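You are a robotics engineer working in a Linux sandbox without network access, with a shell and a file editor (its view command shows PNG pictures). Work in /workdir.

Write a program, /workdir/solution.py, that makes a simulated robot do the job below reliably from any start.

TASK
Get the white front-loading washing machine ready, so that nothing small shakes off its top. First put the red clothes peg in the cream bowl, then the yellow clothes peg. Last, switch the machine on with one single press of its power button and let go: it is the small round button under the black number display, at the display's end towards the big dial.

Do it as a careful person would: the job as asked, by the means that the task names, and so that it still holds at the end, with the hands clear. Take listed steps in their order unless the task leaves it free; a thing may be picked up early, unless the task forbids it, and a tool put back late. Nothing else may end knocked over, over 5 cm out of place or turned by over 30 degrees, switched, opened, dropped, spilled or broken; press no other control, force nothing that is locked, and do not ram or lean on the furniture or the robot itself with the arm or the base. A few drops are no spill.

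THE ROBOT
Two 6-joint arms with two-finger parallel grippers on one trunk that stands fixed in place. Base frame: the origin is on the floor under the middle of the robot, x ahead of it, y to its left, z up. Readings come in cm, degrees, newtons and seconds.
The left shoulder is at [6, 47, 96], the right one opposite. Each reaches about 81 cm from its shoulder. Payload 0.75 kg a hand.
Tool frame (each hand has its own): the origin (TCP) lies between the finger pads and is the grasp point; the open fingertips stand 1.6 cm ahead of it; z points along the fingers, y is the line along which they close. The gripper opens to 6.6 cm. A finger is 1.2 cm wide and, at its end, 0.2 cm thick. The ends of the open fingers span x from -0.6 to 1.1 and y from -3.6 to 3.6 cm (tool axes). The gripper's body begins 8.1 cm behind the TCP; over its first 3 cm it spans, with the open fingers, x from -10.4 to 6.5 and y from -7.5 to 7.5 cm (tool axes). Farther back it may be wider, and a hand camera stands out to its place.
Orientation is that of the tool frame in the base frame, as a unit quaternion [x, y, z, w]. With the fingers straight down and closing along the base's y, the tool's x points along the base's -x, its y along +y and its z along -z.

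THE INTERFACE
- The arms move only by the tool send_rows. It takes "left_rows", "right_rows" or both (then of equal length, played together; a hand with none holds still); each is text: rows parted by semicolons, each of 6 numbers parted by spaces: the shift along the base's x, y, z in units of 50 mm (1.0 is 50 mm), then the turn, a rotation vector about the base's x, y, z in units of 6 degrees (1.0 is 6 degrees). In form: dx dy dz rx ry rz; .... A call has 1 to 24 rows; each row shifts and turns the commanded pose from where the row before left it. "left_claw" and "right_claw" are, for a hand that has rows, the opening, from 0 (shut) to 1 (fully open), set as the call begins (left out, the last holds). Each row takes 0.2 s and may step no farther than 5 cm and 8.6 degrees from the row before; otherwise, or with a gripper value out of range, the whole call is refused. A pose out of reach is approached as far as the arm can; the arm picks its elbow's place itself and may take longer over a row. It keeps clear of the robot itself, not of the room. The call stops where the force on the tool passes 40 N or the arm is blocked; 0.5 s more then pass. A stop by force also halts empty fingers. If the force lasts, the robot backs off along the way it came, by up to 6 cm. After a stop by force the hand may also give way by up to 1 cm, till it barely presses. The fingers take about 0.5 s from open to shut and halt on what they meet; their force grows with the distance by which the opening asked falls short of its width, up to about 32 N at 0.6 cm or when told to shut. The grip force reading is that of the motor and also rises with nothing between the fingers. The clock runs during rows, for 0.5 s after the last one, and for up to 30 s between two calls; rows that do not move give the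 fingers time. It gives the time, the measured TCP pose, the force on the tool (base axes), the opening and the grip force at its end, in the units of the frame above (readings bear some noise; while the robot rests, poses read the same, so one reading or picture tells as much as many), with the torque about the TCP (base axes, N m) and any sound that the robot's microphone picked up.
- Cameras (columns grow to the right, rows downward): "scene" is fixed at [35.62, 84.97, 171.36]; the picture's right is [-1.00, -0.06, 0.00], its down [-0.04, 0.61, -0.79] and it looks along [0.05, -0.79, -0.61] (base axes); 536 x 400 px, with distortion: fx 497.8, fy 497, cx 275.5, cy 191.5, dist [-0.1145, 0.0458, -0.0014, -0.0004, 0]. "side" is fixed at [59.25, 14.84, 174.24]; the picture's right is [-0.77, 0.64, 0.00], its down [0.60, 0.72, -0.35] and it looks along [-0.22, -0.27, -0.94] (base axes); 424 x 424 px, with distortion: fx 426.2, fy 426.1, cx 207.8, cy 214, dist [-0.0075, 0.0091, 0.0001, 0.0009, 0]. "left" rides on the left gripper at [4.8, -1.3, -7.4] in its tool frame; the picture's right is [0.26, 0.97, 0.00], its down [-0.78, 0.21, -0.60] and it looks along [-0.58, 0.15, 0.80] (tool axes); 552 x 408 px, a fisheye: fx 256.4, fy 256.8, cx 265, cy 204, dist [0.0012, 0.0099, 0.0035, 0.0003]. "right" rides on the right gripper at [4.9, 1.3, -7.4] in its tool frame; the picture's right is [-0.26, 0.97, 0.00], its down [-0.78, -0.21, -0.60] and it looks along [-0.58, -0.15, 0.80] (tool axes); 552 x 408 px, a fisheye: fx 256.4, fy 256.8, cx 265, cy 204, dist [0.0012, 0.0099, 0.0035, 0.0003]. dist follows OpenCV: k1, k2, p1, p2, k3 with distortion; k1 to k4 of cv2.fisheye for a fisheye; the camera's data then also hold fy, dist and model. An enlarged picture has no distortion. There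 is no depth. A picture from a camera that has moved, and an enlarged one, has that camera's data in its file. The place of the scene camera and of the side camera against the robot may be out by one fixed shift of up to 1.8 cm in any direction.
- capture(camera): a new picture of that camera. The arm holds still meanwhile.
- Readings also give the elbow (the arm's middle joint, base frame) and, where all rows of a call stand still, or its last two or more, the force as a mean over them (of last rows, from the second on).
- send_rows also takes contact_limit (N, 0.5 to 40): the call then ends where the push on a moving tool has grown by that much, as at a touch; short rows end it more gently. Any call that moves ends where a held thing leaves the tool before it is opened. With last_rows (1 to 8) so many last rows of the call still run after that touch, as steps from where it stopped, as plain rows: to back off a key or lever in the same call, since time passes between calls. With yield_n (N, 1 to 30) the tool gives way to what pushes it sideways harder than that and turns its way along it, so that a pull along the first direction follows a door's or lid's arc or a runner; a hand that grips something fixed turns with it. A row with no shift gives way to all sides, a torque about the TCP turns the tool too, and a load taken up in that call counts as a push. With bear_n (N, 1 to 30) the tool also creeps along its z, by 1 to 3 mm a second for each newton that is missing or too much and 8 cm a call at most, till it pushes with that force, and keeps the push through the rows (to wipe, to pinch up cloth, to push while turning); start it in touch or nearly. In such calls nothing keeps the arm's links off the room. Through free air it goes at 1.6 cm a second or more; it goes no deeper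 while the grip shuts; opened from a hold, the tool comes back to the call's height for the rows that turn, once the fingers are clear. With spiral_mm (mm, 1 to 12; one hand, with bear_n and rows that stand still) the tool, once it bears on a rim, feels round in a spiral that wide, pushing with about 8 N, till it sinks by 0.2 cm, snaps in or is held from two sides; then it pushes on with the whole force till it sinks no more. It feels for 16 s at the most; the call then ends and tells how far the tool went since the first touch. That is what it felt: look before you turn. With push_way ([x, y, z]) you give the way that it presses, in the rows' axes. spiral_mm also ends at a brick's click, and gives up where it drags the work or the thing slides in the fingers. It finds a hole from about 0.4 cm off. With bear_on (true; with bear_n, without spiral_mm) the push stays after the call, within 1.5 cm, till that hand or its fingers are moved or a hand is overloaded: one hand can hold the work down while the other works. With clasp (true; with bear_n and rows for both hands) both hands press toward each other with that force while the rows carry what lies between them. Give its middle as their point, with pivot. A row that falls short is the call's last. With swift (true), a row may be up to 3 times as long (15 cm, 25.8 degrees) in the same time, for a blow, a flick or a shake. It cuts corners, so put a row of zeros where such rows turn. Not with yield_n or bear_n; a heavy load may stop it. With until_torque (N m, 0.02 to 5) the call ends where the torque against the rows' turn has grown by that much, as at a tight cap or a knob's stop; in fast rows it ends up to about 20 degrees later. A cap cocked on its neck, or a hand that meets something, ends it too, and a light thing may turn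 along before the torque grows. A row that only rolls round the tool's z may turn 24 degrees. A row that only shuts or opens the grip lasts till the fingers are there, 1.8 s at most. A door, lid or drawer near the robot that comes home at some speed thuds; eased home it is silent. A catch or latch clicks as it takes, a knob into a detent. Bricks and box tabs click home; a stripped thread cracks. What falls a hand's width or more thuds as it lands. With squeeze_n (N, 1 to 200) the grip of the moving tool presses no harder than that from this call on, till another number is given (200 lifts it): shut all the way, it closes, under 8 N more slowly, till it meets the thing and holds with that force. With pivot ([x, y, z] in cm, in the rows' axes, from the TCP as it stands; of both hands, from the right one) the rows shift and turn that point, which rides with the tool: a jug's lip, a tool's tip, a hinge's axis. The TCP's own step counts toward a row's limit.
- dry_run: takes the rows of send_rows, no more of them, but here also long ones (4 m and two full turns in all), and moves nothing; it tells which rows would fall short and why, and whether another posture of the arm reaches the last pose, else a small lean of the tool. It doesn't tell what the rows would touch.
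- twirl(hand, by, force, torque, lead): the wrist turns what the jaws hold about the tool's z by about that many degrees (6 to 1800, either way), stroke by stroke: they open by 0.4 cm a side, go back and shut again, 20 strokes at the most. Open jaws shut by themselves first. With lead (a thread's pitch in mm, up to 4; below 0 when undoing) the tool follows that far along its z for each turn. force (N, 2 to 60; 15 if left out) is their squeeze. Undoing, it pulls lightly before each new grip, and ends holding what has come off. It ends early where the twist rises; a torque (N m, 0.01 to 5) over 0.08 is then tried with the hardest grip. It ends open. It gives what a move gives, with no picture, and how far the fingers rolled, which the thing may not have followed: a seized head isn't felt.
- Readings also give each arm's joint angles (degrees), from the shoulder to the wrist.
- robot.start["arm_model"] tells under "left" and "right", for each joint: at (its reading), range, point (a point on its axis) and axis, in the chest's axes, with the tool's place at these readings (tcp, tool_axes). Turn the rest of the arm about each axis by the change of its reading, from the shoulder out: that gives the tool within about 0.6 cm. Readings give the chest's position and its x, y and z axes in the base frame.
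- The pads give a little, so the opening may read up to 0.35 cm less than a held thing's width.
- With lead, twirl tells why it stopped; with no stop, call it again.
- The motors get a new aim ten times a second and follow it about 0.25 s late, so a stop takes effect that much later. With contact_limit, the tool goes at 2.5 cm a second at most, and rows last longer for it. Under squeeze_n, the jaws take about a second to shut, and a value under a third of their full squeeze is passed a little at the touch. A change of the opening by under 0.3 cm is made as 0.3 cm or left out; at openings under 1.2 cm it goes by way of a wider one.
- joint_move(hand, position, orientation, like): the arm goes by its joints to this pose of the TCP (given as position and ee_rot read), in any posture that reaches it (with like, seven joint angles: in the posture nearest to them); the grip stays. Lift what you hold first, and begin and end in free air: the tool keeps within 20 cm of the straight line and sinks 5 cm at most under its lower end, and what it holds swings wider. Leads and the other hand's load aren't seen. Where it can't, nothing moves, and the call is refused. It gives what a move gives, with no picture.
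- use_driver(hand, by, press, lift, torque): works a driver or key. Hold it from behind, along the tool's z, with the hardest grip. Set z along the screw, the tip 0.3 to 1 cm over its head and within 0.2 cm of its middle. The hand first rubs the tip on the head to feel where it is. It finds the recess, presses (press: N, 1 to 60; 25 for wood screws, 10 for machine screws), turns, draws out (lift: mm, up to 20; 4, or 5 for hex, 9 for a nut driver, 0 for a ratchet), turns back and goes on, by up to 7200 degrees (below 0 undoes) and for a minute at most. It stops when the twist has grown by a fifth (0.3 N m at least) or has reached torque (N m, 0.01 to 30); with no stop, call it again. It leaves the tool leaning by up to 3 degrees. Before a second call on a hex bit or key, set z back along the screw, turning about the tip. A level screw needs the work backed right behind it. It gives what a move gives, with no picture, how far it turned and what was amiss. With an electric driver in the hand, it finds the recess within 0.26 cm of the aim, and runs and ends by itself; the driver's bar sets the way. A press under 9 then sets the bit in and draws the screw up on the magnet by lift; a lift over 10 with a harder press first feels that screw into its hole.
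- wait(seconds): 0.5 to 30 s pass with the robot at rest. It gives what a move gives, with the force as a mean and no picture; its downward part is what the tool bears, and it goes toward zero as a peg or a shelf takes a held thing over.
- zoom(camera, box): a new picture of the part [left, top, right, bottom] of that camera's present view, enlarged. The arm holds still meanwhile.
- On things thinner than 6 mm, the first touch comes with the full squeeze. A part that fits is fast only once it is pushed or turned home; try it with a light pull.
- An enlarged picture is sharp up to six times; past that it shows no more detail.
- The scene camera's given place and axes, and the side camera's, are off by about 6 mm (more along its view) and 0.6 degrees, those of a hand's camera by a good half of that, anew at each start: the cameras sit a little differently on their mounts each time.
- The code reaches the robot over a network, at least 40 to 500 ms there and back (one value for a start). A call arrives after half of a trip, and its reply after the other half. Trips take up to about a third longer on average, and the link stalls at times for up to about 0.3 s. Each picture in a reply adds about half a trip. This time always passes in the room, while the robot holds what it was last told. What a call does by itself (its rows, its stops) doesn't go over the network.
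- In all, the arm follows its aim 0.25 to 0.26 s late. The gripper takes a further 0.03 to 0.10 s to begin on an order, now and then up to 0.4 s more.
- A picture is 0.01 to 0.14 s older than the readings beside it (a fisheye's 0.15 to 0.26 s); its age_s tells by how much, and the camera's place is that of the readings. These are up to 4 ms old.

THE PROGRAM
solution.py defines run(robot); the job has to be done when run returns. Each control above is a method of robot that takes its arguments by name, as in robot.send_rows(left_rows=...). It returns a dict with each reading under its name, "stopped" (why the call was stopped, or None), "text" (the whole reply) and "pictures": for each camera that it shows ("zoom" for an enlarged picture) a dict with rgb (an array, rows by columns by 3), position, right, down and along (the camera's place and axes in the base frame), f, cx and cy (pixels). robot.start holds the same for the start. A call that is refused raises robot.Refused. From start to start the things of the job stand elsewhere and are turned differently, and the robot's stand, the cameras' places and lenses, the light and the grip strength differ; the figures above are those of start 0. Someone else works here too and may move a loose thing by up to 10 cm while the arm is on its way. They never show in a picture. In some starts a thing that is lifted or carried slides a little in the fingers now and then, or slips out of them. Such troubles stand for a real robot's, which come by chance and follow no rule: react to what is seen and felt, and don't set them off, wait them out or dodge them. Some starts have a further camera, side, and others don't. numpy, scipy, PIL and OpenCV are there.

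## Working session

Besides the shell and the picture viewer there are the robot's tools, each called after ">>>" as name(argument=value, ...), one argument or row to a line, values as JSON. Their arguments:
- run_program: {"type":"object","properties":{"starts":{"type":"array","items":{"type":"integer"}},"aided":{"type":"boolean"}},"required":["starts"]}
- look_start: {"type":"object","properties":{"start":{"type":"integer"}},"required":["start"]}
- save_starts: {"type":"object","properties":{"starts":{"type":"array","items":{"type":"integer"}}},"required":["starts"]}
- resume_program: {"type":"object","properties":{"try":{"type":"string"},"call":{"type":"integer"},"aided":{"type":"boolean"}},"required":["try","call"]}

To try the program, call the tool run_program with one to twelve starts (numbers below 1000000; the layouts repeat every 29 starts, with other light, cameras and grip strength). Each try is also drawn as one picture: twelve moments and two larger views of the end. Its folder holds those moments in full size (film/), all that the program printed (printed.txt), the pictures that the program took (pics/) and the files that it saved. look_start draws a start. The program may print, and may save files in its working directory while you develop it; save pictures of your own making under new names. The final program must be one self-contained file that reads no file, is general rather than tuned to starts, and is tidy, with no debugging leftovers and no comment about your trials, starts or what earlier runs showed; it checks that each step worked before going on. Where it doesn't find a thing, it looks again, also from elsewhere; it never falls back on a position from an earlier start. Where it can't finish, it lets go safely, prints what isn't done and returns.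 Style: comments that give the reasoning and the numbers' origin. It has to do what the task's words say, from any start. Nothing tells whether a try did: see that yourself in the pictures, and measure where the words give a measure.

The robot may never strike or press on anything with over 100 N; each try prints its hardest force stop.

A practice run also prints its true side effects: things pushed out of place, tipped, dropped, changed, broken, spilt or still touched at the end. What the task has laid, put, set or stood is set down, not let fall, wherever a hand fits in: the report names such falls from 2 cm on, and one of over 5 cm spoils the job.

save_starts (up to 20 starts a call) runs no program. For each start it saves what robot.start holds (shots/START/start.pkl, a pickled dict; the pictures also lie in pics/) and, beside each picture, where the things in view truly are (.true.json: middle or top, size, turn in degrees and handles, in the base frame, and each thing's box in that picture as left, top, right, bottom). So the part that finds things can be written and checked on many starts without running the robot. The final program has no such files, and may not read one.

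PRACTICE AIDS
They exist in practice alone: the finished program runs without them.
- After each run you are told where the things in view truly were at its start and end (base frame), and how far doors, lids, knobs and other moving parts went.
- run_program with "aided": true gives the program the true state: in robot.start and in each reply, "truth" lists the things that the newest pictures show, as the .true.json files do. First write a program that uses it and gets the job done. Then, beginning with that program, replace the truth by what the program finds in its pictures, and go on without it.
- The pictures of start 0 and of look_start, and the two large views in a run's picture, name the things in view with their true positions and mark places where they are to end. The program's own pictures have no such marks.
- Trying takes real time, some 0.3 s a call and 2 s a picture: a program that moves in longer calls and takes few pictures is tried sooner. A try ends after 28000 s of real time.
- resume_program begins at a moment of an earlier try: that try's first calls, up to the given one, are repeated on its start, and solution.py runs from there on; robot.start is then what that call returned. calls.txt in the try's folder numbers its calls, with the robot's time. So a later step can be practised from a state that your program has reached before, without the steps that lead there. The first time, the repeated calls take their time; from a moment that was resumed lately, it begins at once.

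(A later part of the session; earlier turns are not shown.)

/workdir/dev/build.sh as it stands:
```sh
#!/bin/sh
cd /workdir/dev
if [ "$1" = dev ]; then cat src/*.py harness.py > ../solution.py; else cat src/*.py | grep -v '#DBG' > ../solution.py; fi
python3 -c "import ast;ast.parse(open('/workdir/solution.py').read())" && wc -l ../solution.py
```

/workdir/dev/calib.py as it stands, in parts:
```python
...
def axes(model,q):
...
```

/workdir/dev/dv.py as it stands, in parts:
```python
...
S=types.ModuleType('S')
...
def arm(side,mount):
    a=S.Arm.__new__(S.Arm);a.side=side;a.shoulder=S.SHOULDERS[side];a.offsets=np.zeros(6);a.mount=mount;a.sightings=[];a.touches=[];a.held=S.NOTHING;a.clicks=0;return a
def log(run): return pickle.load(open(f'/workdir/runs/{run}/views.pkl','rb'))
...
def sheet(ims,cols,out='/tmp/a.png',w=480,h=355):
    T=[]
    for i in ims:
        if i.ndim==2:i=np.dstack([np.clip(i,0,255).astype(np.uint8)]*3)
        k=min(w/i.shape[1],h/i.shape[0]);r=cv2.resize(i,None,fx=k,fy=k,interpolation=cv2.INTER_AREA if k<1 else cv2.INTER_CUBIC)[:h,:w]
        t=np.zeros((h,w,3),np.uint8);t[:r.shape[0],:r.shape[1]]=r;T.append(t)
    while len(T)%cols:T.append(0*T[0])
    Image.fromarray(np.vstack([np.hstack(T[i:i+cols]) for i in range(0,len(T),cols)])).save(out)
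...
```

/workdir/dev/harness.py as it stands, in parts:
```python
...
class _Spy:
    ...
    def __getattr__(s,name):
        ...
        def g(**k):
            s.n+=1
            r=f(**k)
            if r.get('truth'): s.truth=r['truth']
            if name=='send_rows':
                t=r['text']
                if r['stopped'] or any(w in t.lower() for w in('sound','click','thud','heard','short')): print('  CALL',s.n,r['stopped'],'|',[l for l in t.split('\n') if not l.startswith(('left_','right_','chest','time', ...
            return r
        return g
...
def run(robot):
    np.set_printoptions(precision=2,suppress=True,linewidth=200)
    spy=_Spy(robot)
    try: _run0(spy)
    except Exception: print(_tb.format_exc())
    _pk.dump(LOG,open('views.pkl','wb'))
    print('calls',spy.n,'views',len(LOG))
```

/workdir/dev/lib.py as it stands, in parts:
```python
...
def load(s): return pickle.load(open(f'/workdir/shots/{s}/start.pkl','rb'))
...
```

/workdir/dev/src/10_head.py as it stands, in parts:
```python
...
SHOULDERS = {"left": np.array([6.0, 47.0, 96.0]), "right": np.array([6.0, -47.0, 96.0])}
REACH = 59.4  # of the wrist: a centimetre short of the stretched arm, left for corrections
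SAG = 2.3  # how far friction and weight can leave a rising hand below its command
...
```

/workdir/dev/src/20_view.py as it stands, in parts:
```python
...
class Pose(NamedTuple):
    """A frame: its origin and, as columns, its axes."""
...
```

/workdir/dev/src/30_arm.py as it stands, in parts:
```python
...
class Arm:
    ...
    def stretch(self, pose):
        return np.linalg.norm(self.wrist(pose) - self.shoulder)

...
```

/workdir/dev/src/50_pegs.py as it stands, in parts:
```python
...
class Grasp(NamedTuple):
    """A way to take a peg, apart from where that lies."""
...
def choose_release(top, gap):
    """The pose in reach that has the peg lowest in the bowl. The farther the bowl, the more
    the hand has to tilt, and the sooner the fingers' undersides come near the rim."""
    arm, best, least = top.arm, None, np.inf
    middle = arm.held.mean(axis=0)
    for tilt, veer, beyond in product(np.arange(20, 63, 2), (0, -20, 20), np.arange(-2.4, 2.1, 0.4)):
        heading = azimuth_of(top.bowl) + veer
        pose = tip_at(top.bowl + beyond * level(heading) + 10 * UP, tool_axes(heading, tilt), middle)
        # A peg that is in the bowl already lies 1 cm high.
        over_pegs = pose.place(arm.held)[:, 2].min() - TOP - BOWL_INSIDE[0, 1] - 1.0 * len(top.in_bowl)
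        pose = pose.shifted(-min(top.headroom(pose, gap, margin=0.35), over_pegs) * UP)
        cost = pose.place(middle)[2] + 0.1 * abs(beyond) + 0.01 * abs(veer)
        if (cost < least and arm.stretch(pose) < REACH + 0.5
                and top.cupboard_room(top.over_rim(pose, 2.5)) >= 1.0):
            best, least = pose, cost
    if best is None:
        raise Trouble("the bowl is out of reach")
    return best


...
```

>>> run_program(
  starts=[0,1],
  aided=true,
)

```text
start 0: the program ran to its end; ended at 109 s after 81 calls; force stops 0; side effects: none; picture: runs/012_start0/film.png
truly, at the start (base frame, cm): clothes peg middle [51.2, -25.0, 85.5], turned 23.0 degrees; crumb bowl middle [66.3, -9.3, 88.2], turned 51.0 degrees; clothes peg middle [51.8, -5.5, 85.5], turned 17.0 degrees; clothes peg jaw middle [51.0, -24.2, 85.5], turned to -0.0 degrees (shut 0.0, open 14.0); clothes peg jaw middle [51.6, -4.7, 85.5], turned to -0.0 degrees (shut 0.0, open 14.0); washing machine start button middle [35.3, -11.9, 76.0], slid to -0.0 (shut 0.0, open 0.2); right laundry drawer middle [54.4, -43.1, 129.6], slid to 0.0 (shut 0.0, open 21.8); washing machine program dial middle [53.1, 7.0, 77.6], turned to 0.0 degrees (shut 0.0, open 315.0); washing powder box middle [69.1, 12.9, 97.5], turned -135.0 degrees
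truly, at the end (base frame, cm): clothes peg middle [66.6, -10.2, 86.0], turned 27.0 degrees; crumb bowl middle [66.3, -9.4, 88.2], turned 51.0 degrees; clothes peg middle [66.7, -9.7, 87.0], turned 32.0 degrees; clothes peg jaw middle [66.4, -8.9, 86.9], turned to -0.0 degrees (shut 0.0, open 14.0); clothes peg jaw middle [66.3, -9.4, 85.9], turned to -0.0 degrees (shut 0.0, open 14.0); washing powder box middle [69.1, 12.9, 97.5], turned -135.0 degrees; washing machine program dial middle [53.1, 7.0, 77.6], turned to 0.0 degrees (shut 0.0, open 315.0); washing machine soap drawer middle [72.3, 13.3, 77.0], slid to 0.0 (shut 0.0, open 20.0); bleach bottle middle [92.6, 0.7, 97.5], turned -135.0 degrees; washing machine start button middle [35.3, -11.9, 76.0], slid to -0.0 (shut 0.0, open 0.2)
truly, parts that move: clothes peg jaw turns from 0 (shut) to 14 (open) degrees: -0 at the start, -0 to -0 on the way, -0 at the end; clothes peg jaw turns from 0 (shut) to 14 (open) degrees: -0 at the start, -0 to -0 on the way, -0 at the end; washing machine start button slides from 0 (shut) to 2 (open) mm: -0 at the start, -0 to -0 on the way, -0 at the end; right laundry drawer slides from 0 (shut) to 218 (open) mm: 0 at the start, 0 to 0 on the way, 0 at the end; washing machine program dial turns from 0 (shut) to 315 (open) degrees: 0 at the start, 0 to 0 on the way, 0 at the end; washing machine power button slides from 0 (shut) to 2 (open) mm: -0 at the start, -0 to -0 on the way, -0 at the end; washing machine soap drawer slides from 0 (shut) to 200 (open) mm: 0 at the start, 0 to 0 on the way, 0 at the end; clothes peg jaw turns from 0 (shut) to 14 (open) degrees: -0 at the start, -0 to -0 on the way, -0 at the end
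bowl [67.14 -9.8 ] [66.74 -9.8 ] 0.81
grasp red [ 51.3  -24.84] 22 (0.5, 0, 40, 0, 3.8)
   follow [0.35 0.1 ] 0.4 0.4 False
grasp red [ 51.32 -24.94] 23 (0.5, 0, 40, 0, 3.8)
   follow [-2.9  -1.05] 0.21 0.28 False
   down 0 [ 52.81 -26.48  86.02] [1.5, 0.1, 6.0]
   down 0.04 [ 52.76 -26.49  85.81] [3.1, -0.1, 6.6]
   down 0 [ 52.78 -26.44  85.49] [3.0, 1.0, 6.6]
   down 0 [ 52.7  -26.46  85.18] [2.8, 1.7, 6.5]
   down 0.07 [ 52.72 -26.44  85.  ] [-2.2, -1.4, 9.1]
   down 0.32 [ 52.8 -26.4  85. ] [-1.4, 0.2, 11.2]
   shut 1.06 32.0 [ 0.22 -0.3  -0.01]
   hold 1.06
bowl [66.74 -9.8 ] [66.74 -9.8 ] 0.81
   hold 1.06
release [0.34 0.21 2.25] tilt 40 59.7
   follow [0.15 0.15] 0.58 0.58 False
   at [-0.08 -0.11 -0.2 ]
   hold 1.06
   follow [-0.15  0.  ] 0.66 0.66 False
in bowl red 4.9 [-0.15 -0.13 -0.07 -0.03  0.62  0.67]
offsets [-0.    0.    0.09 -0.97 -0.24 -1.28]
grasp yellow [52.17 -5.26] 17 (0.5, 0, 40, 0, 3.8)
   follow [0.25 0.  ] 0.53 0.53 False
grasp yellow [52.15 -5.44] 16 (0.5, 0, 40, 0, 3.8)
   follow [3.25 0.4 ] 0.35 0.44 False
   down 0 [53.38 -7.09 85.93] [2.8, 3.0, 6.1]
   down 0 [53.39 -7.11 85.64] [1.2, 3.6, 4.8]
   down 0 [53.36 -7.11 85.38] [1.6, 0.6, 5.0]
   down 0.04 [53.39 -7.08 85.17] [2.7, 2.5, 6.4]
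   down 0.21 [53.42 -7.05 85.09] [1.7, 2.8, 8.4]
   down 0.46 [53.44 -7.02 85.08] [1.4, 2.3, 10.6]
   shut 1.06 32.2 [0.12 0.02 0.09]
   hold 1.06
bowl [66.74 -9.8 ] [66.74 -9.8 ] 0.72
   hold 1.06
release [0.34 0.21 2.26] tilt 40 59.7
   follow [0.15 0.15] 0.6 0.6 False
   at [ 0.12  0.02 -0.1 ]
   hold 1.06
   follow [ 0.   -0.15] 0.62 0.62 False
in bowl yellow 7.0 [0.1  0.22 0.25 0.36 0.55 0.57]
offsets [-0.   -0.01  0.14 -0.99 -0.26 -1.29]
calls 81 views 31

start 1: the program ran to its end; ended at 143 s after 102 calls; force stops 2, the hardest at 40 N; side effects: clothes peg was let fall 3 cm into its place; picture: runs/012_start1/film.png
truly, at the start (base frame, cm): clothes peg middle [58.6, -29.4, 85.5], turned 135.0 degrees; crumb bowl middle [79.6, -29.3, 88.2], turned -51.0 degrees; clothes peg middle [66.5, -16.8, 85.5], turned 42.0 degrees; washing machine power button middle [42.7, -4.5, 76.0], slid to -0.0 (shut 0.0, open 0.2); right laundry drawer middle [54.4, -43.1, 129.6], slid to 0.0 (shut 0.0, open 21.8); clothes peg jaw middle [57.9, -29.8, 85.5], turned to -0.0 degrees (shut 0.0, open 14.0); washing machine start button middle [35.3, -11.9, 76.0], slid to -0.0 (shut 0.0, open 0.2); washing machine program dial middle [53.1, 7.0, 77.6], turned to 0.0 degrees (shut 0.0, open 315.0); clothes peg jaw middle [66.1, -16.1, 85.5], turned to -0.0 degrees (shut 0.0, open 14.0)
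truly, at the end (base frame, cm): clothes peg middle [79.0, -29.6, 85.9], turned -170.0 degrees; crumb bowl middle [79.2, -29.5, 88.2], turned -52.0 degrees; clothes peg middle [79.0, -28.8, 86.6], turned 17.0 degrees; washing machine power button middle [42.7, -4.5, 76.0], slid to -0.0 (shut 0.0, open 0.2); clothes peg jaw middle [79.0, -30.4, 85.9], turned to -0.0 degrees (shut 0.0, open 14.0); clothes peg jaw middle [79.1, -28.6, 85.8], turned to -0.0 degrees (shut 0.0, open 14.0); washing powder box middle [80.8, 1.2, 97.5], turned -135.0 degrees; bleach bottle middle [92.6, 0.7, 97.5], turned -135.0 degrees; right laundry drawer middle [54.4, -43.1, 129.6], slid to 0.0 (shut 0.0, open 21.8); washing machine program dial middle [53.1, 7.0, 77.6], turned to 0.0 degrees (shut 0.0, open 315.0)
truly, parts that move: washing machine power button slides from 0 (shut) to 2 (open) mm: -0 at the start, -0 to -0 on the way, -0 at the end; right laundry drawer slides from 0 (shut) to 218 (open) mm: 0 at the start, 0 to 0 on the way, 0 at the end; clothes peg jaw turns from 0 (shut) to 14 (open) degrees: -0 at the start, -0 to -0 on the way, -0 at the end; washing machine start button slides from 0 (shut) to 2 (open) mm: -0 at the start, -0 to -0 on the way, -0 at the end; washing machine program dial turns from 0 (shut) to 315 (open) degrees: 0 at the start, 0 to 0 on the way, 0 at the end; clothes peg jaw turns from 0 (shut) to 14 (open) degrees: -0 at the start, -0 to -0 on the way, -0 at the end; clothes peg jaw turns from 0 (shut) to 14 (open) degrees: 1.1 at the start, 1.1 to 1.1 on the way, 1.1 at the end; clothes peg jaw turns from 0 (shut) to 14 (open) degrees: 1.4 at the start, 1.4 to 1.4 on the way, 1.4 at the end
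-31.63  85.07] [1.9, 2.3, 8.1]
   shut 1.18 29.0 [ 0.   -0.24  0.07]
   hold 1.18
bowl [ 79.79 -29.9 ] [ 79.79 -29.75] 0.52
   hold 1.15
release [1.17 0.27 4.99] tilt 56 59.8
   follow [5.2  0.85] 0.28 0.47 False
   at [-0.22 -0.03 -0.44]
   hold 1.15
  CALL 51 stopped in row 4 (right hand): the force on the tool passed its limit at 40 N (the readings are from after the stop); the commanded pose is now the measured one | [] ["right joints allow a turn about the tool's z of", 'stops so far', 'pictures']
Trying again, since the right arm was stopped (stopped in row 4 (right hand): the force on the tool passed its limit at 40 N (the readings are from after the stop); the commanded pose is now the measured one).
   follow [-0.4  -0.25] 0.41 0.41 False
in bowl red 6.4 [-0.14 -0.1  -0.07  0.12  0.63  0.67]
offsets [-0.    0.15 -0.22 -1.31  0.95 -0.39]
grasp yellow [ 66.36 -16.84] 42 (0.5, 0, 45, 0, 3.8)
   follow [0.5 0. ] 0.35 0.35 False
grasp yellow [ 66.27 -16.94] 42 (0.5, 0, 45, 0, 3.8)
   follow [5.5  1.15] 0.25 0.21 False
   down 0 [ 68.21 -17.77  86.01] [4.7, 1.5, 6.2]
   down 0 [ 68.13 -17.79  85.63] [3.5, 0.6, 5.7]
   down 0.03 [ 68.14 -17.8   85.41] [3.8, 0.3, 5.7]
   down 0.07 [ 68.1  -17.76  85.2 ] [4.6, 2.2, 5.1]
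   down 0.16 [ 68.09 -17.74  85.05] [4.2, 1.2, 7.0]
   down 0.4 [ 68.15 -17.72  85.04] [1.8, 0.7, 8.0]
   shut 1.08 29.2 [ 0.26 -0.35  0.04]
   hold 1.08
bowl [ 79.79 -29.75] [ 79.09 -30.15] 0.6
   hold 1.08
release [1.17 0.27 4.44] tilt 58 59.5
   follow [1.55 0.  ] 0.22 0.26 False
  CALL 78 stopped in row 4 (right hand): the force on the tool passed its limit at 40 N (the readings are from after the stop); the commanded pose is now the measured one | [] ["right joints allow a turn about the tool's z of", 'stops so far', 'pictures']
Trying again, since the right arm was stopped (stopped in row 4 (right hand): the force on the tool passed its limit at 40 N (the readings are from after the stop); the commanded pose is now the measured one).
bowl [ 79.09 -30.15] [ 79.24 -30.  ] 0.56
   hold 1.08
release [1.17 0.27 4.44] tilt 58 59.7
   follow [1.55 0.25] 0.19 0.28 False
Trying again, since the right arm does not get to its aim.
bowl [ 79.24 -30.  ] [ 79.09 -30.15] 0.49
   hold 1.08
release [1.17 0.27 4.44] tilt 58 59.5
   follow [1.55 0.  ] 0.23 0.24 False
   at [-0.    0.01  0.53]
   hold 1.08
   follow [0. 0.] 0.49 0.49 False
in bowl yellow 4.5 [0.09 0.26 0.28 0.31 0.47 0.48]
offsets [-0.    0.2  -0.27 -1.33  1.   -0.39]
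calls 102 views 37
```

```bash
cd /workdir/dev; head -20 ../runs/012_start1/printed.txt; ls ../runs/012_start1 ../runs/012_start1/film; sed -n 40,90p ../runs/012_start1/calls.txt | cut -c1-260
```

```text
bowl [ 79.94 -29.35] [ 79.79 -29.9 ] 0.55
grasp red [ 58.14 -30.13] 134 (0.5, 180, 45, 0, 3.8)
   follow [ -2.05 -11.7 ] 0.06 0.04 False
grasp red [ 58.25 -30.3 ] 135 (0.5, 180, 45, 0, 3.8)
   follow [-11.85  10.8 ] 0.04 0.0 False
   down 0 [ 56.75 -31.56  85.96] [2.2, 2.3, 6.0]
   down 0 [ 56.73 -31.59  85.69] [3.0, 3.2, 5.1]
   down 0 [ 56.72 -31.61  85.41] [3.0, 2.4, 5.6]
   down 0 [ 56.7  -31.64  85.07] [-2.6, 0.1, 6.0]
   down 0.25 [ 56.74 -31.63  85.07] [1.9, 2.3, 8.1]
   shut 1.18 29.0 [ 0.   -0.24  0.07]
   hold 1.18
bowl [ 79.79 -29.9 ] [ 79.79 -29.75] 0.52
   hold 1.15
release [1.17 0.27 4.99] tilt 56 59.8
   follow [5.2  0.85] 0.28 0.47 False
   at [-0.22 -0.03 -0.44]
   hold 1.15
  CALL 51 stopped in row 4 (right hand): the force on the tool passed its limit at 40 N (the readings are from after the stop); the commanded pose is now the measured one | [] ["right joints allow a turn about the tool's z of", 'stops so far', 'pictures']
Trying again, since the right arm was stopped (stopped in row 4 (right hand): the force on the tool passed its limit at 40 N (the readings are from after the stop); the commanded pose is now the measured one).
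../runs/012_start1:
calls.txt
film
film.png
pics
printed.txt
solution.py
views.pkl

../runs/012_start1/film:
00_0s.png
01_14s.png
02_21s.png
03_35s.png
04_48s.png
05_61s.png
06_78s.png
07_89s.png
08_101s.png
09_116s.png
10_130s.png
11_143s.png
40 52.0 s send_rows
41 52.0 s capture
42 54.1 s send_rows
43 54.2 s capture
44 56.3 s send_rows
45 58.9 s send_rows
46 60.5 s send_rows
47 60.6 s capture
48 62.3 s send_rows
49 62.4 s capture
50 64.9 s send_rows
51 66.3 s send_rows
52 67.5 s send_rows
53 68.9 s send_rows
54 69.0 s capture
55 72.9 s send_rows
56 73.0 s capture
57 73.2 s zoom
58 76.0 s send_rows
59 78.2 s send_rows
60 78.3 s capture
61 78.5 s zoom
62 81.3 s send_rows
63 83.5 s send_rows
64 84.6 s send_rows
65 85.6 s send_rows
66 86.6 s send_rows
67 87.6 s send_rows
68 88.6 s send_rows
69 89.6 s send_rows
70 90.6 s send_rows
71 92.4 s send_rows
72 95.1 s send_rows
73 98.9 s send_rows
74 99.0 s capture
75 101.2 s send_rows
76 101.4 s capture
77 103.5 s send_rows
78 104.7 s send_rows
79 106.5 s send_rows
80 109.1 s send_rows
81 109.2 s capture
82 111.5 s send_rows
83 111.6 s capture
84 113.7 s send_rows
85 116.1 s send_rows
86 118.8 s send_rows
87 121.2 s send_rows
88 123.0 s send_rows
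89 125.6 s send_rows
90 125.7 s capture
```

View /workdir/runs/012_start1/film.png

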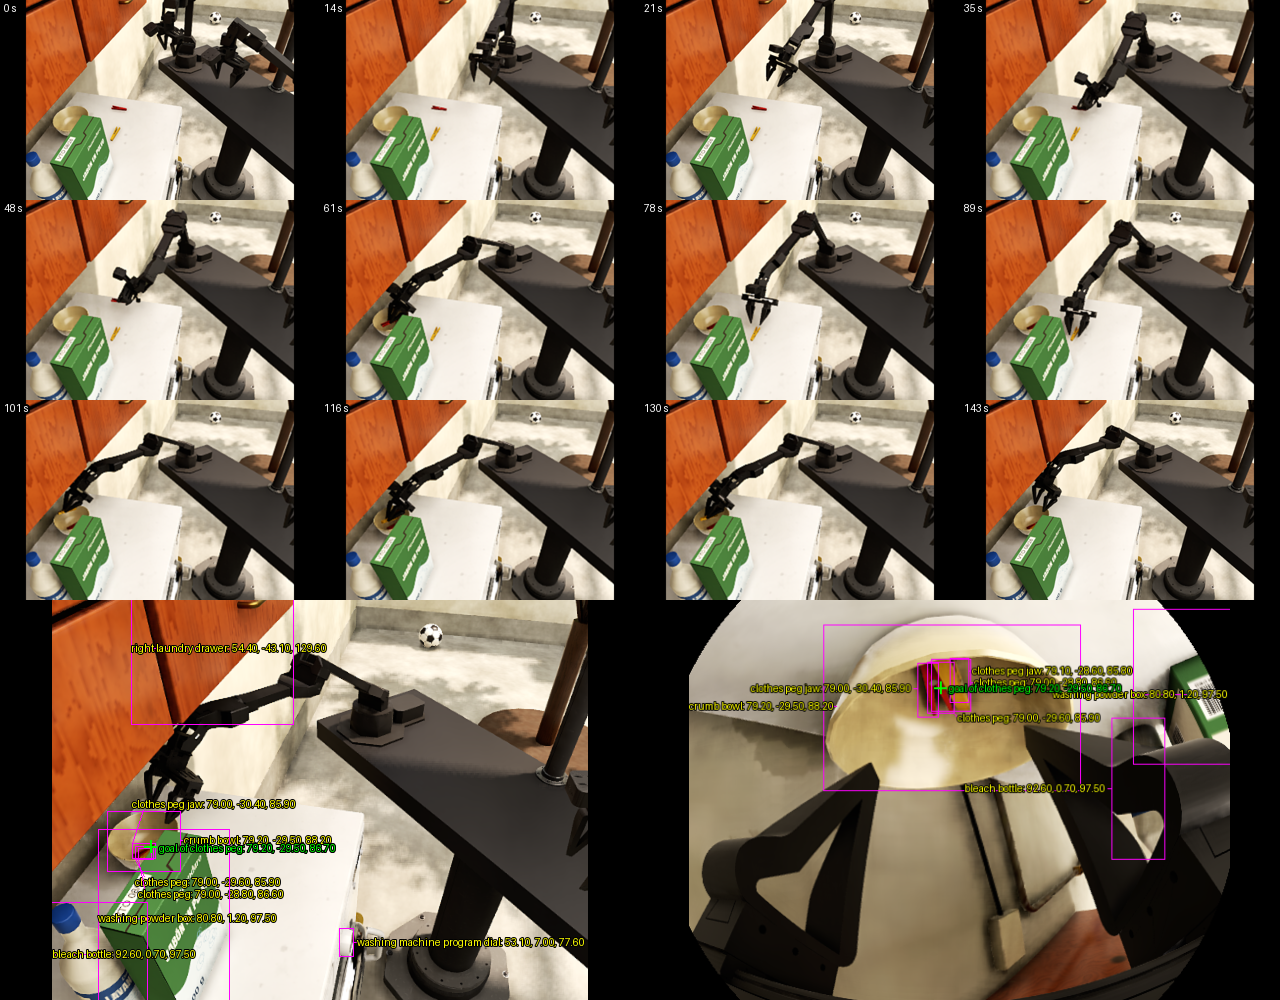

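```bash
cd /workdir/dev; python3 -c "
from dv import *
ims=[]
for r,ns in (('012_start1',(41,43,47,49,54,76)),('012_start0',None)):
    L=log(r);print([l['n'] for l in L])
    for l in L:
        if ns and l['n'] in ns or not ns and 40<l['n']<52: ims.append(cv2.imdecode(l['pic']['rgb'],cv2.IMREAD_UNCHANGED))
sheet(ims[:12],4,w=440,h=325)
"
```

```text
[3, 4, 6, 7, 8, 10, 11, 12, 14, 15, 16, 18, 19, 20, 23, 25, 26, 28, 29, 41, 43, 47, 49, 54, 56, 57, 60, 61, 74, 76, 81, 83, 90, 92, 97, 99, 102]
[3, 4, 5, 7, 8, 9, 11, 12, 13, 15, 16, 18, 21, 23, 24, 26, 27, 40, 42, 46, 48, 51, 53, 54, 56, 57, 70, 72, 76, 78, 81]
```

View /tmp/a.png

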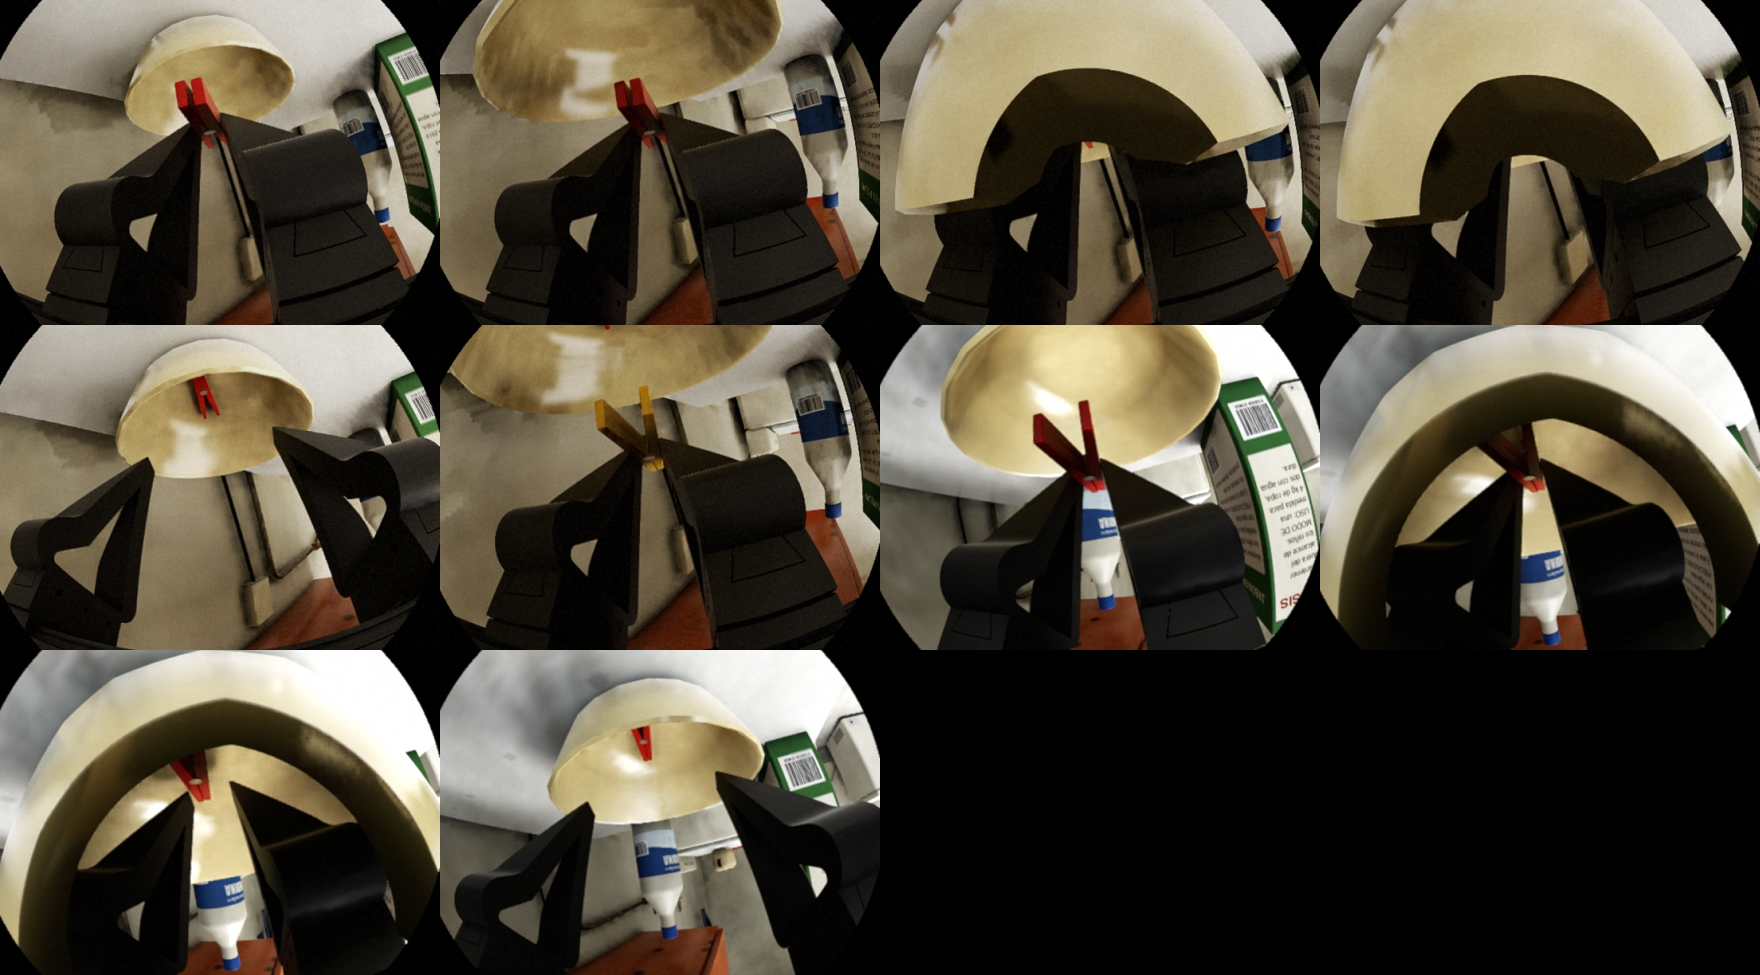

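```bash
cd /workdir/dev; cat > ../solution.py <<'E'
import numpy as np
def run(robot):
    def show(r): print(r['right_position'],r['right_force'],r['right_torque'],r['right_joint angles'],bool(r['stopped']))
    show(robot.start)
    for k in range(7):
        show(robot.send_rows(right_rows="-0.005 0 0.2 0 0 0;0 0 0 0 0 0"))
    print('down')
    for k in range(4):
        show(robot.send_rows(right_rows="0.005 0 -0.2 0 0 0;0 0 0 0 0 0"))
    print('up quick')
    show(robot.send_rows(right_rows="0 0 0.1 0 0 0;0 0 0.25 0 0 0;0 0 0.3 0 0 0;0 0 0.25 0 0 0;0 0 0.1 0 0 0"))
    print(robot.send_rows(right_rows="0 0 0 0 0 0")['text'])
E
```

```text
(no output)
```

>>> resume_program(
  try="012_start1",
  call=50,
)

```text
start 1: the program ran to its end; ended at 78 s after 13 calls; force stops 1, the hardest at 40 N; side effects: clothes peg was let fall 3 cm into its place; picture: runs/013_start1/film.png
truly, at the start (base frame, cm): clothes peg middle [58.6, -29.4, 85.5], turned 135.0 degrees; crumb bowl middle [79.6, -29.3, 88.2], turned -51.0 degrees; clothes peg middle [66.5, -16.8, 85.5], turned 42.0 degrees; washing machine power button middle [42.7, -4.5, 76.0], slid to -0.0 (shut 0.0, open 0.2); right laundry drawer middle [54.4, -43.1, 129.6], slid to 0.0 (shut 0.0, open 21.8); clothes peg jaw middle [57.9, -29.8, 85.5], turned to -0.0 degrees (shut 0.0, open 14.0); washing machine start button middle [35.3, -11.9, 76.0], slid to -0.0 (shut 0.0, open 0.2); washing machine program dial middle [53.1, 7.0, 77.6], turned to 0.0 degrees (shut 0.0, open 315.0); clothes peg jaw middle [66.1, -16.1, 85.5], turned to -0.0 degrees (shut 0.0, open 14.0)
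truly, at the end (base frame, cm): clothes peg middle [79.0, -29.4, 85.9], turned -167.0 degrees; crumb bowl middle [79.2, -29.5, 88.2], turned -52.0 degrees; clothes peg middle [66.5, -16.8, 85.5], turned 42.0 degrees; washing machine power button middle [42.7, -4.5, 76.0], slid to -0.0 (shut 0.0, open 0.2); clothes peg jaw middle [79.0, -30.3, 85.9], turned to -0.0 degrees (shut 0.0, open 14.0); clothes peg jaw middle [66.1, -16.1, 85.5], turned to -0.0 degrees (shut 0.0, open 14.0); washing powder box middle [80.8, 1.2, 97.5], turned -135.0 degrees; bleach bottle middle [92.6, 0.7, 97.5], turned -135.0 degrees; right laundry drawer middle [54.4, -43.1, 129.6], slid to 0.0 (shut 0.0, open 21.8); washing machine program dial middle [53.1, 7.0, 77.6], turned to 0.0 degrees (shut 0.0, open 315.0)
truly, parts that move: washing machine power button slides from 0 (shut) to 2 (open) mm: -0 at the start, -0 to -0 on the way, -0 at the end; right laundry drawer slides from 0 (shut) to 218 (open) mm: 0 at the start, 0 to 0 on the way, 0 at the end; clothes peg jaw turns from 0 (shut) to 14 (open) degrees: -0 at the start, -0 to -0 on the way, -0 at the end; washing machine start button slides from 0 (shut) to 2 (open) mm: -0 at the start, -0 to -0 on the way, -0 at the end; washing machine program dial turns from 0 (shut) to 315 (open) degrees: 0 at the start, 0 to 0 on the way, 0 at the end; clothes peg jaw turns from 0 (shut) to 14 (open) degrees: -0 at the start, -0 to -0 on the way, -0 at the end; clothes peg jaw turns from 0 (shut) to 14 (open) degrees: 1.1 at the start, 1.1 to 1.1 on the way, 1.1 at the end; clothes peg jaw turns from 0 (shut) to 14 (open) degrees: 1.4 at the start, 1.4 to 1.4 on the way, 1.4 at the end
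[79.29, -29.65, 94.05] [-2.0, -0.9, -9.3] [0.14, -0.31, 0.02] [12.9, 61.7, 0.0, 26.6, 2.8, 38.0, -1.1] False
[79.33, -29.65, 96.02] [-10.4, -2.4, -5.7] [0.09, -0.28, 0.01] [12.9, 61.4, 0.0, 23.8, 2.7, 40.3, -1.0] False
[79.33, -29.61, 99.82] [-10.0, -2.5, 1.6] [0.04, -0.19, 0.0] [12.8, 61.8, 0.0, 16.9, 2.6, 44.7, -0.8] False
[79.28, -29.65, 100.17] [-15.1, -3.0, -0.6] [0.14, -0.3, 0.03] [12.8, 62.2, 0.0, 15.5, 2.6, 45.7, -0.8] False
[79.21, -29.67, 100.12] [-12.6, -2.6, -0.7] [0.15, -0.31, 0.01] [12.8, 62.3, 0.0, 15.2, 2.5, 46.3, -0.7] False
[79.18, -29.68, 100.08] [-4.6, -1.4, -1.0] [0.17, -0.35, -0.02] [12.8, 62.2, 0.0, 15.4, 2.5, 46.3, -0.7] False
[79.06, -29.7, 100.0] [-7.2, -1.0, -2.2] [0.09, -0.32, -0.01] [12.8, 62.5, 0.0, 14.6, 2.5, 47.3, -0.6] False
[78.91, -29.73, 100.0] [-0.6, -0.2, -4.0] [0.12, -0.33, 0.03] [12.8, 62.7, 0.0, 14.0, 2.4, 48.3, -0.5] False
down
[79.07, -29.72, 99.84] [10.7, 3.0, 1.5] [-0.09, 0.32, 0.03] [12.8, 62.1, 0.0, 15.7, 2.4, 46.7, -0.6] False
[79.14, -29.73, 97.01] [35.4, 8.8, -0.1] [-0.11, 0.34, 0.03] [12.8, 61.3, 0.0, 22.1, 2.6, 42.5, -0.6] False
[79.08, -29.77, 96.0] [-21.6, -4.9, -4.1] [0.07, -0.16, -0.02] [12.8, 59.9, 0.0, 26.7, 2.7, 39.2, -0.9] True
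[79.04, -29.79, 94.05] [28.8, 6.9, 2.7] [-0.13, 0.31, 0.02] [12.8, 60.1, 0.0, 29.7, 2.7, 36.7, -0.9] False
up quick
[78.99, -29.76, 99.36] [-13.9, -3.8, -1.1] [0.13, -0.27, 0.06] [12.8, 61.8, 0.0, 16.8, 2.4, 46.5, -0.6] False
time: 77.6
left_position: [27.78, 30.25, 106.74]
left_ee_rot: [0.34, 0.925, -0.069, 0.157]
left_force: [0.7, -0.7, 1.7]
left_mean force: [1.08, -0.54, 1.75]
left_torque: [0.15, 0.18, -0.01]
left_finger_gap: 6.6
left_gripper_force: 0.0
left_joint angles: [35.4, -28.8, 0.0, 118.1, 3.1, 71.2, -5.4]
left_elbow: [-1.49, 52.31, 125.18]
right_position: [78.99, -29.76, 99.36]
right_ee_rot: [-0.098, 0.882, 0.07, 0.456]
right_force: [-13.0, -3.0, -0.8]
right_mean force: [-13.79, -3.18, 0.02]
right_torque: [0.1, -0.24, 0.02]
right_finger_gap: 2.14
right_gripper_force: 0.0
right_joint angles: [12.8, 61.8, 0.0, 16.8, 2.4, 46.5, -0.6]
right_elbow: [34.5, -40.49, 104.91]
right joints allow a turn about the tool's z of: [170.0, -170.0]
chest position: [0.01, 0.04, 95.99]
chest axes: [[1.0, 0.0, 0.0], [0.0, 1.0, 0.0], [0.0, 0.0, 1.0]]
stops so far: 1, the hardest at 40 N
```

```bash
cd /workdir/dev
python3 - <<'E'
p='/workdir/dev/harness.py';s=open(p).read()
s=s.replace("""                t=r['text']
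""","""                t=r['text'];MOVES.append(dict(n=s.n,k=k,**{x:r[x] for x in r if x.startswith(('left_','right_','stopped','time','heard'))}))
""").replace("LOG=[]","LOG=[];MOVES=[]").replace("    print('calls'","    _pk.dump(MOVES,open('moves.pkl','wb'))\n    print('calls'")
s=s.replace("print('  CALL',s.n,r['stopped'],'|',[l for l in t.split('\\n') if not l.startswith(('left_','right_','chest','time','left joints','right joints','stop'))],[x for x in r if not x.startswith(('left_','right_','chest','time','text','stopped','truth'))])","print('  CALL',s.n,str(r['stopped'])[:70],r.get('heard'))")
open(p,'w').write(s)
E
sed -i 's/^REACH = 59.4/REACH = 59.0/' src/10_head.py; sed -i 's/REACH + 0.5/REACH/' src/50_pegs.py
./build.sh dev; cat >> ../solution.py <<'E'
def choose_grasp(top,colour):
    return Grasp(-2.0,180,0,0,3.8)
COLOURS=("red",)
E
```

```text
1118 ../solution.py
```

>>> run_program(
  starts=[1],
  aided=true,
)

```text
start 1: the program ran to its end; ended at 12 s after 8 calls; force stops 0; side effects: none; picture: runs/014_start1/film.png
truly, at the start (base frame, cm): clothes peg middle [58.6, -29.4, 85.5], turned 135.0 degrees; crumb bowl middle [79.6, -29.3, 88.2], turned -51.0 degrees; clothes peg middle [66.5, -16.8, 85.5], turned 42.0 degrees; washing machine power button middle [42.7, -4.5, 76.0], slid to -0.0 (shut 0.0, open 0.2); right laundry drawer middle [54.4, -43.1, 129.6], slid to 0.0 (shut 0.0, open 21.8); clothes peg jaw middle [57.9, -29.8, 85.5], turned to -0.0 degrees (shut 0.0, open 14.0); washing machine start button middle [35.3, -11.9, 76.0], slid to -0.0 (shut 0.0, open 0.2); washing machine program dial middle [53.1, 7.0, 77.6], turned to 0.0 degrees (shut 0.0, open 315.0); clothes peg jaw middle [66.1, -16.1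, 85.5], turned to -0.0 degrees (shut 0.0, open 14.0)
truly, at the end (base frame, cm): clothes peg middle [58.6, -29.4, 85.5], turned 135.0 degrees; crumb bowl middle [79.6, -29.3, 88.2], turned -51.0 degrees; clothes peg middle [66.5, -16.8, 85.5], turned 42.0 degrees; washing machine power button middle [42.7, -4.5, 76.0], slid to -0.0 (shut 0.0, open 0.2); washing machine start button middle [35.3, -11.9, 76.0], slid to -0.0 (shut 0.0, open 0.2); clothes peg jaw middle [57.9, -29.8, 85.5], turned to -0.0 degrees (shut 0.0, open 14.0); clothes peg jaw middle [66.1, -16.1, 85.5], turned to -0.0 degrees (shut 0.0, open 14.0); washing machine program dial middle [53.1, 7.0, 77.6], turned to 0.0 degrees (shut 0.0, open 315.0); right laundry drawer middle [54.4, -43.1, 129.6], slid to 0.0 (shut 0.0, open 21.8)
truly, parts that move: washing machine power button slides from 0 (shut) to 2 (open) mm: -0 at the start, -0 to -0 on the way, -0 at the end; right laundry drawer slides from 0 (shut) to 218 (open) mm: 0 at the start, 0 to 0 on the way, 0 at the end; clothes peg jaw turns from 0 (shut) to 14 (open) degrees: -0 at the start, -0 to -0 on the way, -0 at the end; washing machine start button slides from 0 (shut) to 2 (open) mm: -0 at the start, -0 to -0 on the way, -0 at the end; washing machine program dial turns from 0 (shut) to 315 (open) degrees: 0 at the start, 0 to 0 on the way, 0 at the end; clothes peg jaw turns from 0 (shut) to 14 (open) degrees: -0 at the start, -0 to -0 on the way, -0 at the end
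Traceback (most recent call last):
  File "solution.py", line 1114, in run
    try: _run0(spy)
         ~~~~~^^^^^
  File "solution.py", line 1082, in run
    top.survey()
    ~~~~~~~~~~^^
  File "solution.py", line 692, in survey
    self.observe()
    ~~~~~~~~~~~~^^
  File "solution.py", line 660, in observe
    arm.note_sighting((colour, self.moves[colour]), close, peg.place(PEG_ENDS),
                               ~~~~~~~~~~^^^^^^^^
KeyError: 'yellow'

calls 8 views 5
```

```bash
cd /workdir/dev; ./build.sh dev; cat >> ../solution.py <<'E'
def choose_grasp(top,colour):
    return Grasp(-2.0,180,0,0,3.8)
_pa=put_away
def put_away(top,colour):
    if colour=='red':_pa(top,colour)
E
```

```text
1118 ../solution.py
```

>>> run_program(
  starts=[1],
  aided=true,
)

```text
start 1: the program ran to its end; ended at 70 s after 53 calls; force stops 0; side effects: none; picture: runs/015_start1/film.png
truly, at the start (base frame, cm): clothes peg middle [58.6, -29.4, 85.5], turned 135.0 degrees; crumb bowl middle [79.6, -29.3, 88.2], turned -51.0 degrees; clothes peg middle [66.5, -16.8, 85.5], turned 42.0 degrees; washing machine power button middle [42.7, -4.5, 76.0], slid to -0.0 (shut 0.0, open 0.2); right laundry drawer middle [54.4, -43.1, 129.6], slid to 0.0 (shut 0.0, open 21.8); clothes peg jaw middle [57.9, -29.8, 85.5], turned to -0.0 degrees (shut 0.0, open 14.0); washing machine start button middle [35.3, -11.9, 76.0], slid to -0.0 (shut 0.0, open 0.2); washing machine program dial middle [53.1, 7.0, 77.6], turned to 0.0 degrees (shut 0.0, open 315.0); clothes peg jaw middle [66.1, -16.1, 85.5], turned to -0.0 degrees (shut 0.0, open 14.0)
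truly, at the end (base frame, cm): clothes peg middle [79.3, -29.3, 85.9], turned -174.0 degrees; crumb bowl middle [79.4, -29.5, 88.2], turned -52.0 degrees; clothes peg middle [66.5, -16.8, 85.5], turned 42.0 degrees; washing machine power button middle [42.7, -4.5, 76.0], slid to -0.0 (shut 0.0, open 0.2); clothes peg jaw middle [79.2, -30.1, 85.9], turned to -0.0 degrees (shut 0.0, open 14.0); clothes peg jaw middle [66.1, -16.1, 85.5], turned to -0.0 degrees (shut 0.0, open 14.0); washing powder box middle [80.8, 1.2, 97.5], turned -135.0 degrees; bleach bottle middle [92.6, 0.7, 97.5], turned -135.0 degrees; right laundry drawer middle [54.4, -43.1, 129.6], slid to 0.0 (shut 0.0, open 21.8); washing machine program dial middle [53.1, 7.0, 77.6], turned to 0.0 degrees (shut 0.0, open 315.0)
truly, parts that move: washing machine power button slides from 0 (shut) to 2 (open) mm: -0 at the start, -0 to -0 on the way, -0 at the end; right laundry drawer slides from 0 (shut) to 218 (open) mm: 0 at the start, 0 to 0 on the way, 0 at the end; clothes peg jaw turns from 0 (shut) to 14 (open) degrees: -0 at the start, -0 to -0 on the way, -0 at the end; washing machine start button slides from 0 (shut) to 2 (open) mm: -0 at the start, -0 to -0 on the way, -0 at the end; washing machine program dial turns from 0 (shut) to 315 (open) degrees: 0 at the start, 0 to 0 on the way, 0 at the end; clothes peg jaw turns from 0 (shut) to 14 (open) degrees: -0 at the start, -0 to -0 on the way, -0 at the end; clothes peg jaw turns from 0 (shut) to 14 (open) degrees: 14 at the start, 14 to 14 on the way, 14 at the end; clothes peg jaw turns from 0 (shut) to 14 (open) degrees: 14 at the start, 14 to 14 on the way, 14 at the end
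bowl [ 79.94 -29.35] [ 79.79 -29.9 ] 0.56
grasp red [ 58.09 -30.11] 134 (-2.0, 180, 0, 0, 3.8)
   follow [-10.4   1.6] 0.05 0.03 False
grasp red [ 58.25 -30.16] 135 (-2.0, 180, 0, 0, 3.8)
   follow [-6.75 10.45] 0.06 0.0 False
   down 0 [ 58.64 -33.5   85.99] [5.8, 1.1, 5.8]
   down 0 [ 58.62 -33.51  85.72] [6.1, 2.1, 6.2]
   down 0 [ 58.65 -33.48  85.42] [4.4, 2.0, 6.4]
   down 0 [ 58.69 -33.49  85.13] [4.7, 1.8, 5.1]
   down 0.18 [ 58.7  -33.5   85.06] [16.3, 4.3, 12.6]
   down 0.43 [ 58.72 -33.5   85.05] [20.8, 6.5, 15.5]
  CALL 39 None thud
   shut 0.81 29.2 [-0.19 -0.19  0.08]
   hold 0.78
bowl [ 79.79 -29.9 ] [ 79.34 -29.9 ] 0.62
   hold 0.78
release [-0.78 -0.18  3.97] tilt 56 58.9
   follow [0.1 0. ] 0.4 0.4 False
   at [ 0.05  0.04 -0.08]
   hold 0.78
   follow [5.2  5.95] 0.31 0.35 False
in bowl red 4.2 [-0.15 -0.11 -0.08 -0.04  0.5   0.62]
offsets [-0.    0.14 -0.26 -1.28  1.03 -0.43]
offsets [-0.    0.14 -0.26 -1.28  1.03 -0.43]
calls 53 views 24
```

```bash
cd /workdir/dev
cat > mv.py <<'E'
from dv import *
import sys
from scipy.spatial.transform import Rotation as R
def show(run,lo,hi,side='right'):
    M=pickle.load(open(f'/workdir/runs/{run}/moves.pkl','rb'));L=log(run);a=arm(side,None);cmd=None
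    for m in M:
        k=m['k'].get(side+'_rows')
        if not k:continue
        rows=np.array([r.split() for r in k.split(';')],float);p=S.Pose(np.array(m[side+'_position']),R.from_quat(m[side+'_ee_rot']).as_matrix())
        if lo<=m['n']<=hi:
            print(m['n'],len(rows),'d',rows[:,:3].sum(0)*5,'at',p.position,'tilt %.0f str %.1f'%(np.degrees(np.arccos(-p.axes[2,2])),a.stretch(p)),'F',m[side+'_force'],'gap',m[side+'_finger_gap'],'STOP' if m['stopped'] else '',m.get('heard') or '')
    for l in L:
        if lo<=l['n']<=hi and l['truth']:print(' view',l['n'],[(t['name'][:11],t['centre']) for t in l['truth'] if t['name'] in('crumb bowl','clothes peg')])
if __name__=='__main__':show(sys.argv[1],int(sys.argv[2]),int(sys.argv[3]),*sys.argv[4:])
E
python3 mv.py 015_start1 38 60
```

```text
38 2 d [0.   0.   0.43] at [ 60.11 -31.59  86.66] tilt 2 str 56.6 F [5.4, 1.8, 10.1] gap 3.84  
39 5 d [0. 0. 0.] at [ 60.   -31.71  86.66] tilt 1 str 56.6 F [-8.7, -3.3, 5.6] gap 0.81  thud
40 9 d [-0.33 -0.1   6.69] at [ 59.51 -31.95  90.21] tilt 1 str 57.8 F [-1.4, -1.5, -8.9] gap 0.78  
41 20 d [13.26  0.66  8.29] at [ 73.01 -30.89 100.23] tilt 42 str 58.7 F [-15.3, -2.6, -3.0] gap 0.78  
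43 5 d [ 4.55  1.05 -1.23] at [ 77.55 -30.02  99.28] tilt 56 str 58.7 F [-27.5, -6.4, -1.9] gap 0.78  
45 10 d [ 1.17  0.23 -6.03] at [ 78.68 -29.74  93.74] tilt 57 str 58.6 F [1.1, 0.9, 5.8] gap 0.78  
46 10 d [ 0.31 -0.06  0.25] at [ 79.13 -29.71  94.  ] tilt 57 str 59.1 F [2.3, 1.1, 5.5] gap 0.78  
47 5 d [ 0.23  0.05 -1.98] at [ 79.28 -29.71  91.92] tilt 57 str 58.9 F [-0.3, 0.1, 4.9] gap 0.78  
49 5 d [0. 0. 0.] at [ 79.29 -29.71  91.93] tilt 57 str 58.9 F [-9.8, -2.9, -0.3] gap 1.8  
51 12 d [-1.71 -0.19 10.07] at [ 77.85 -30.    98.16] tilt 54 str 59.3 F [10.4, 1.0, -5.8] gap 1.8  
52 6 d [-4.02 -0.87 -4.87] at [ 73.82 -30.82  94.15] tilt 39 str 58.9 F [37.4, 9.1, 0.5] gap 6.6  
 view 42 [('clothes peg', [71.5, -30.6, 97.4]), ('crumb bowl', [79.6, -29.3, 88.2]), ('clothes peg', [66.5, -16.8, 85.5])]
 view 44 [('clothes peg', [76.7, -29.5, 96.2]), ('crumb bowl', [79.6, -29.3, 88.2]), ('clothes peg', [66.5, -16.8, 85.5])]
 view 48 [('clothes peg', [78.5, -29.1, 88.8]), ('crumb bowl', [79.6, -29.3, 88.2]), ('clothes peg', [66.5, -16.8, 85.5])]
 view 50 [('clothes peg', [79.5, -29.1, 85.9]), ('crumb bowl', [79.6, -29.3, 88.2]), ('clothes peg', [66.5, -16.8, 85.5])]
 view 53 [('clothes peg', [79.3, -29.3, 85.9]), ('crumb bowl', [79.4, -29.5, 88.2]), ('clothes peg', [66.5, -16.8, 85.5])]
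```

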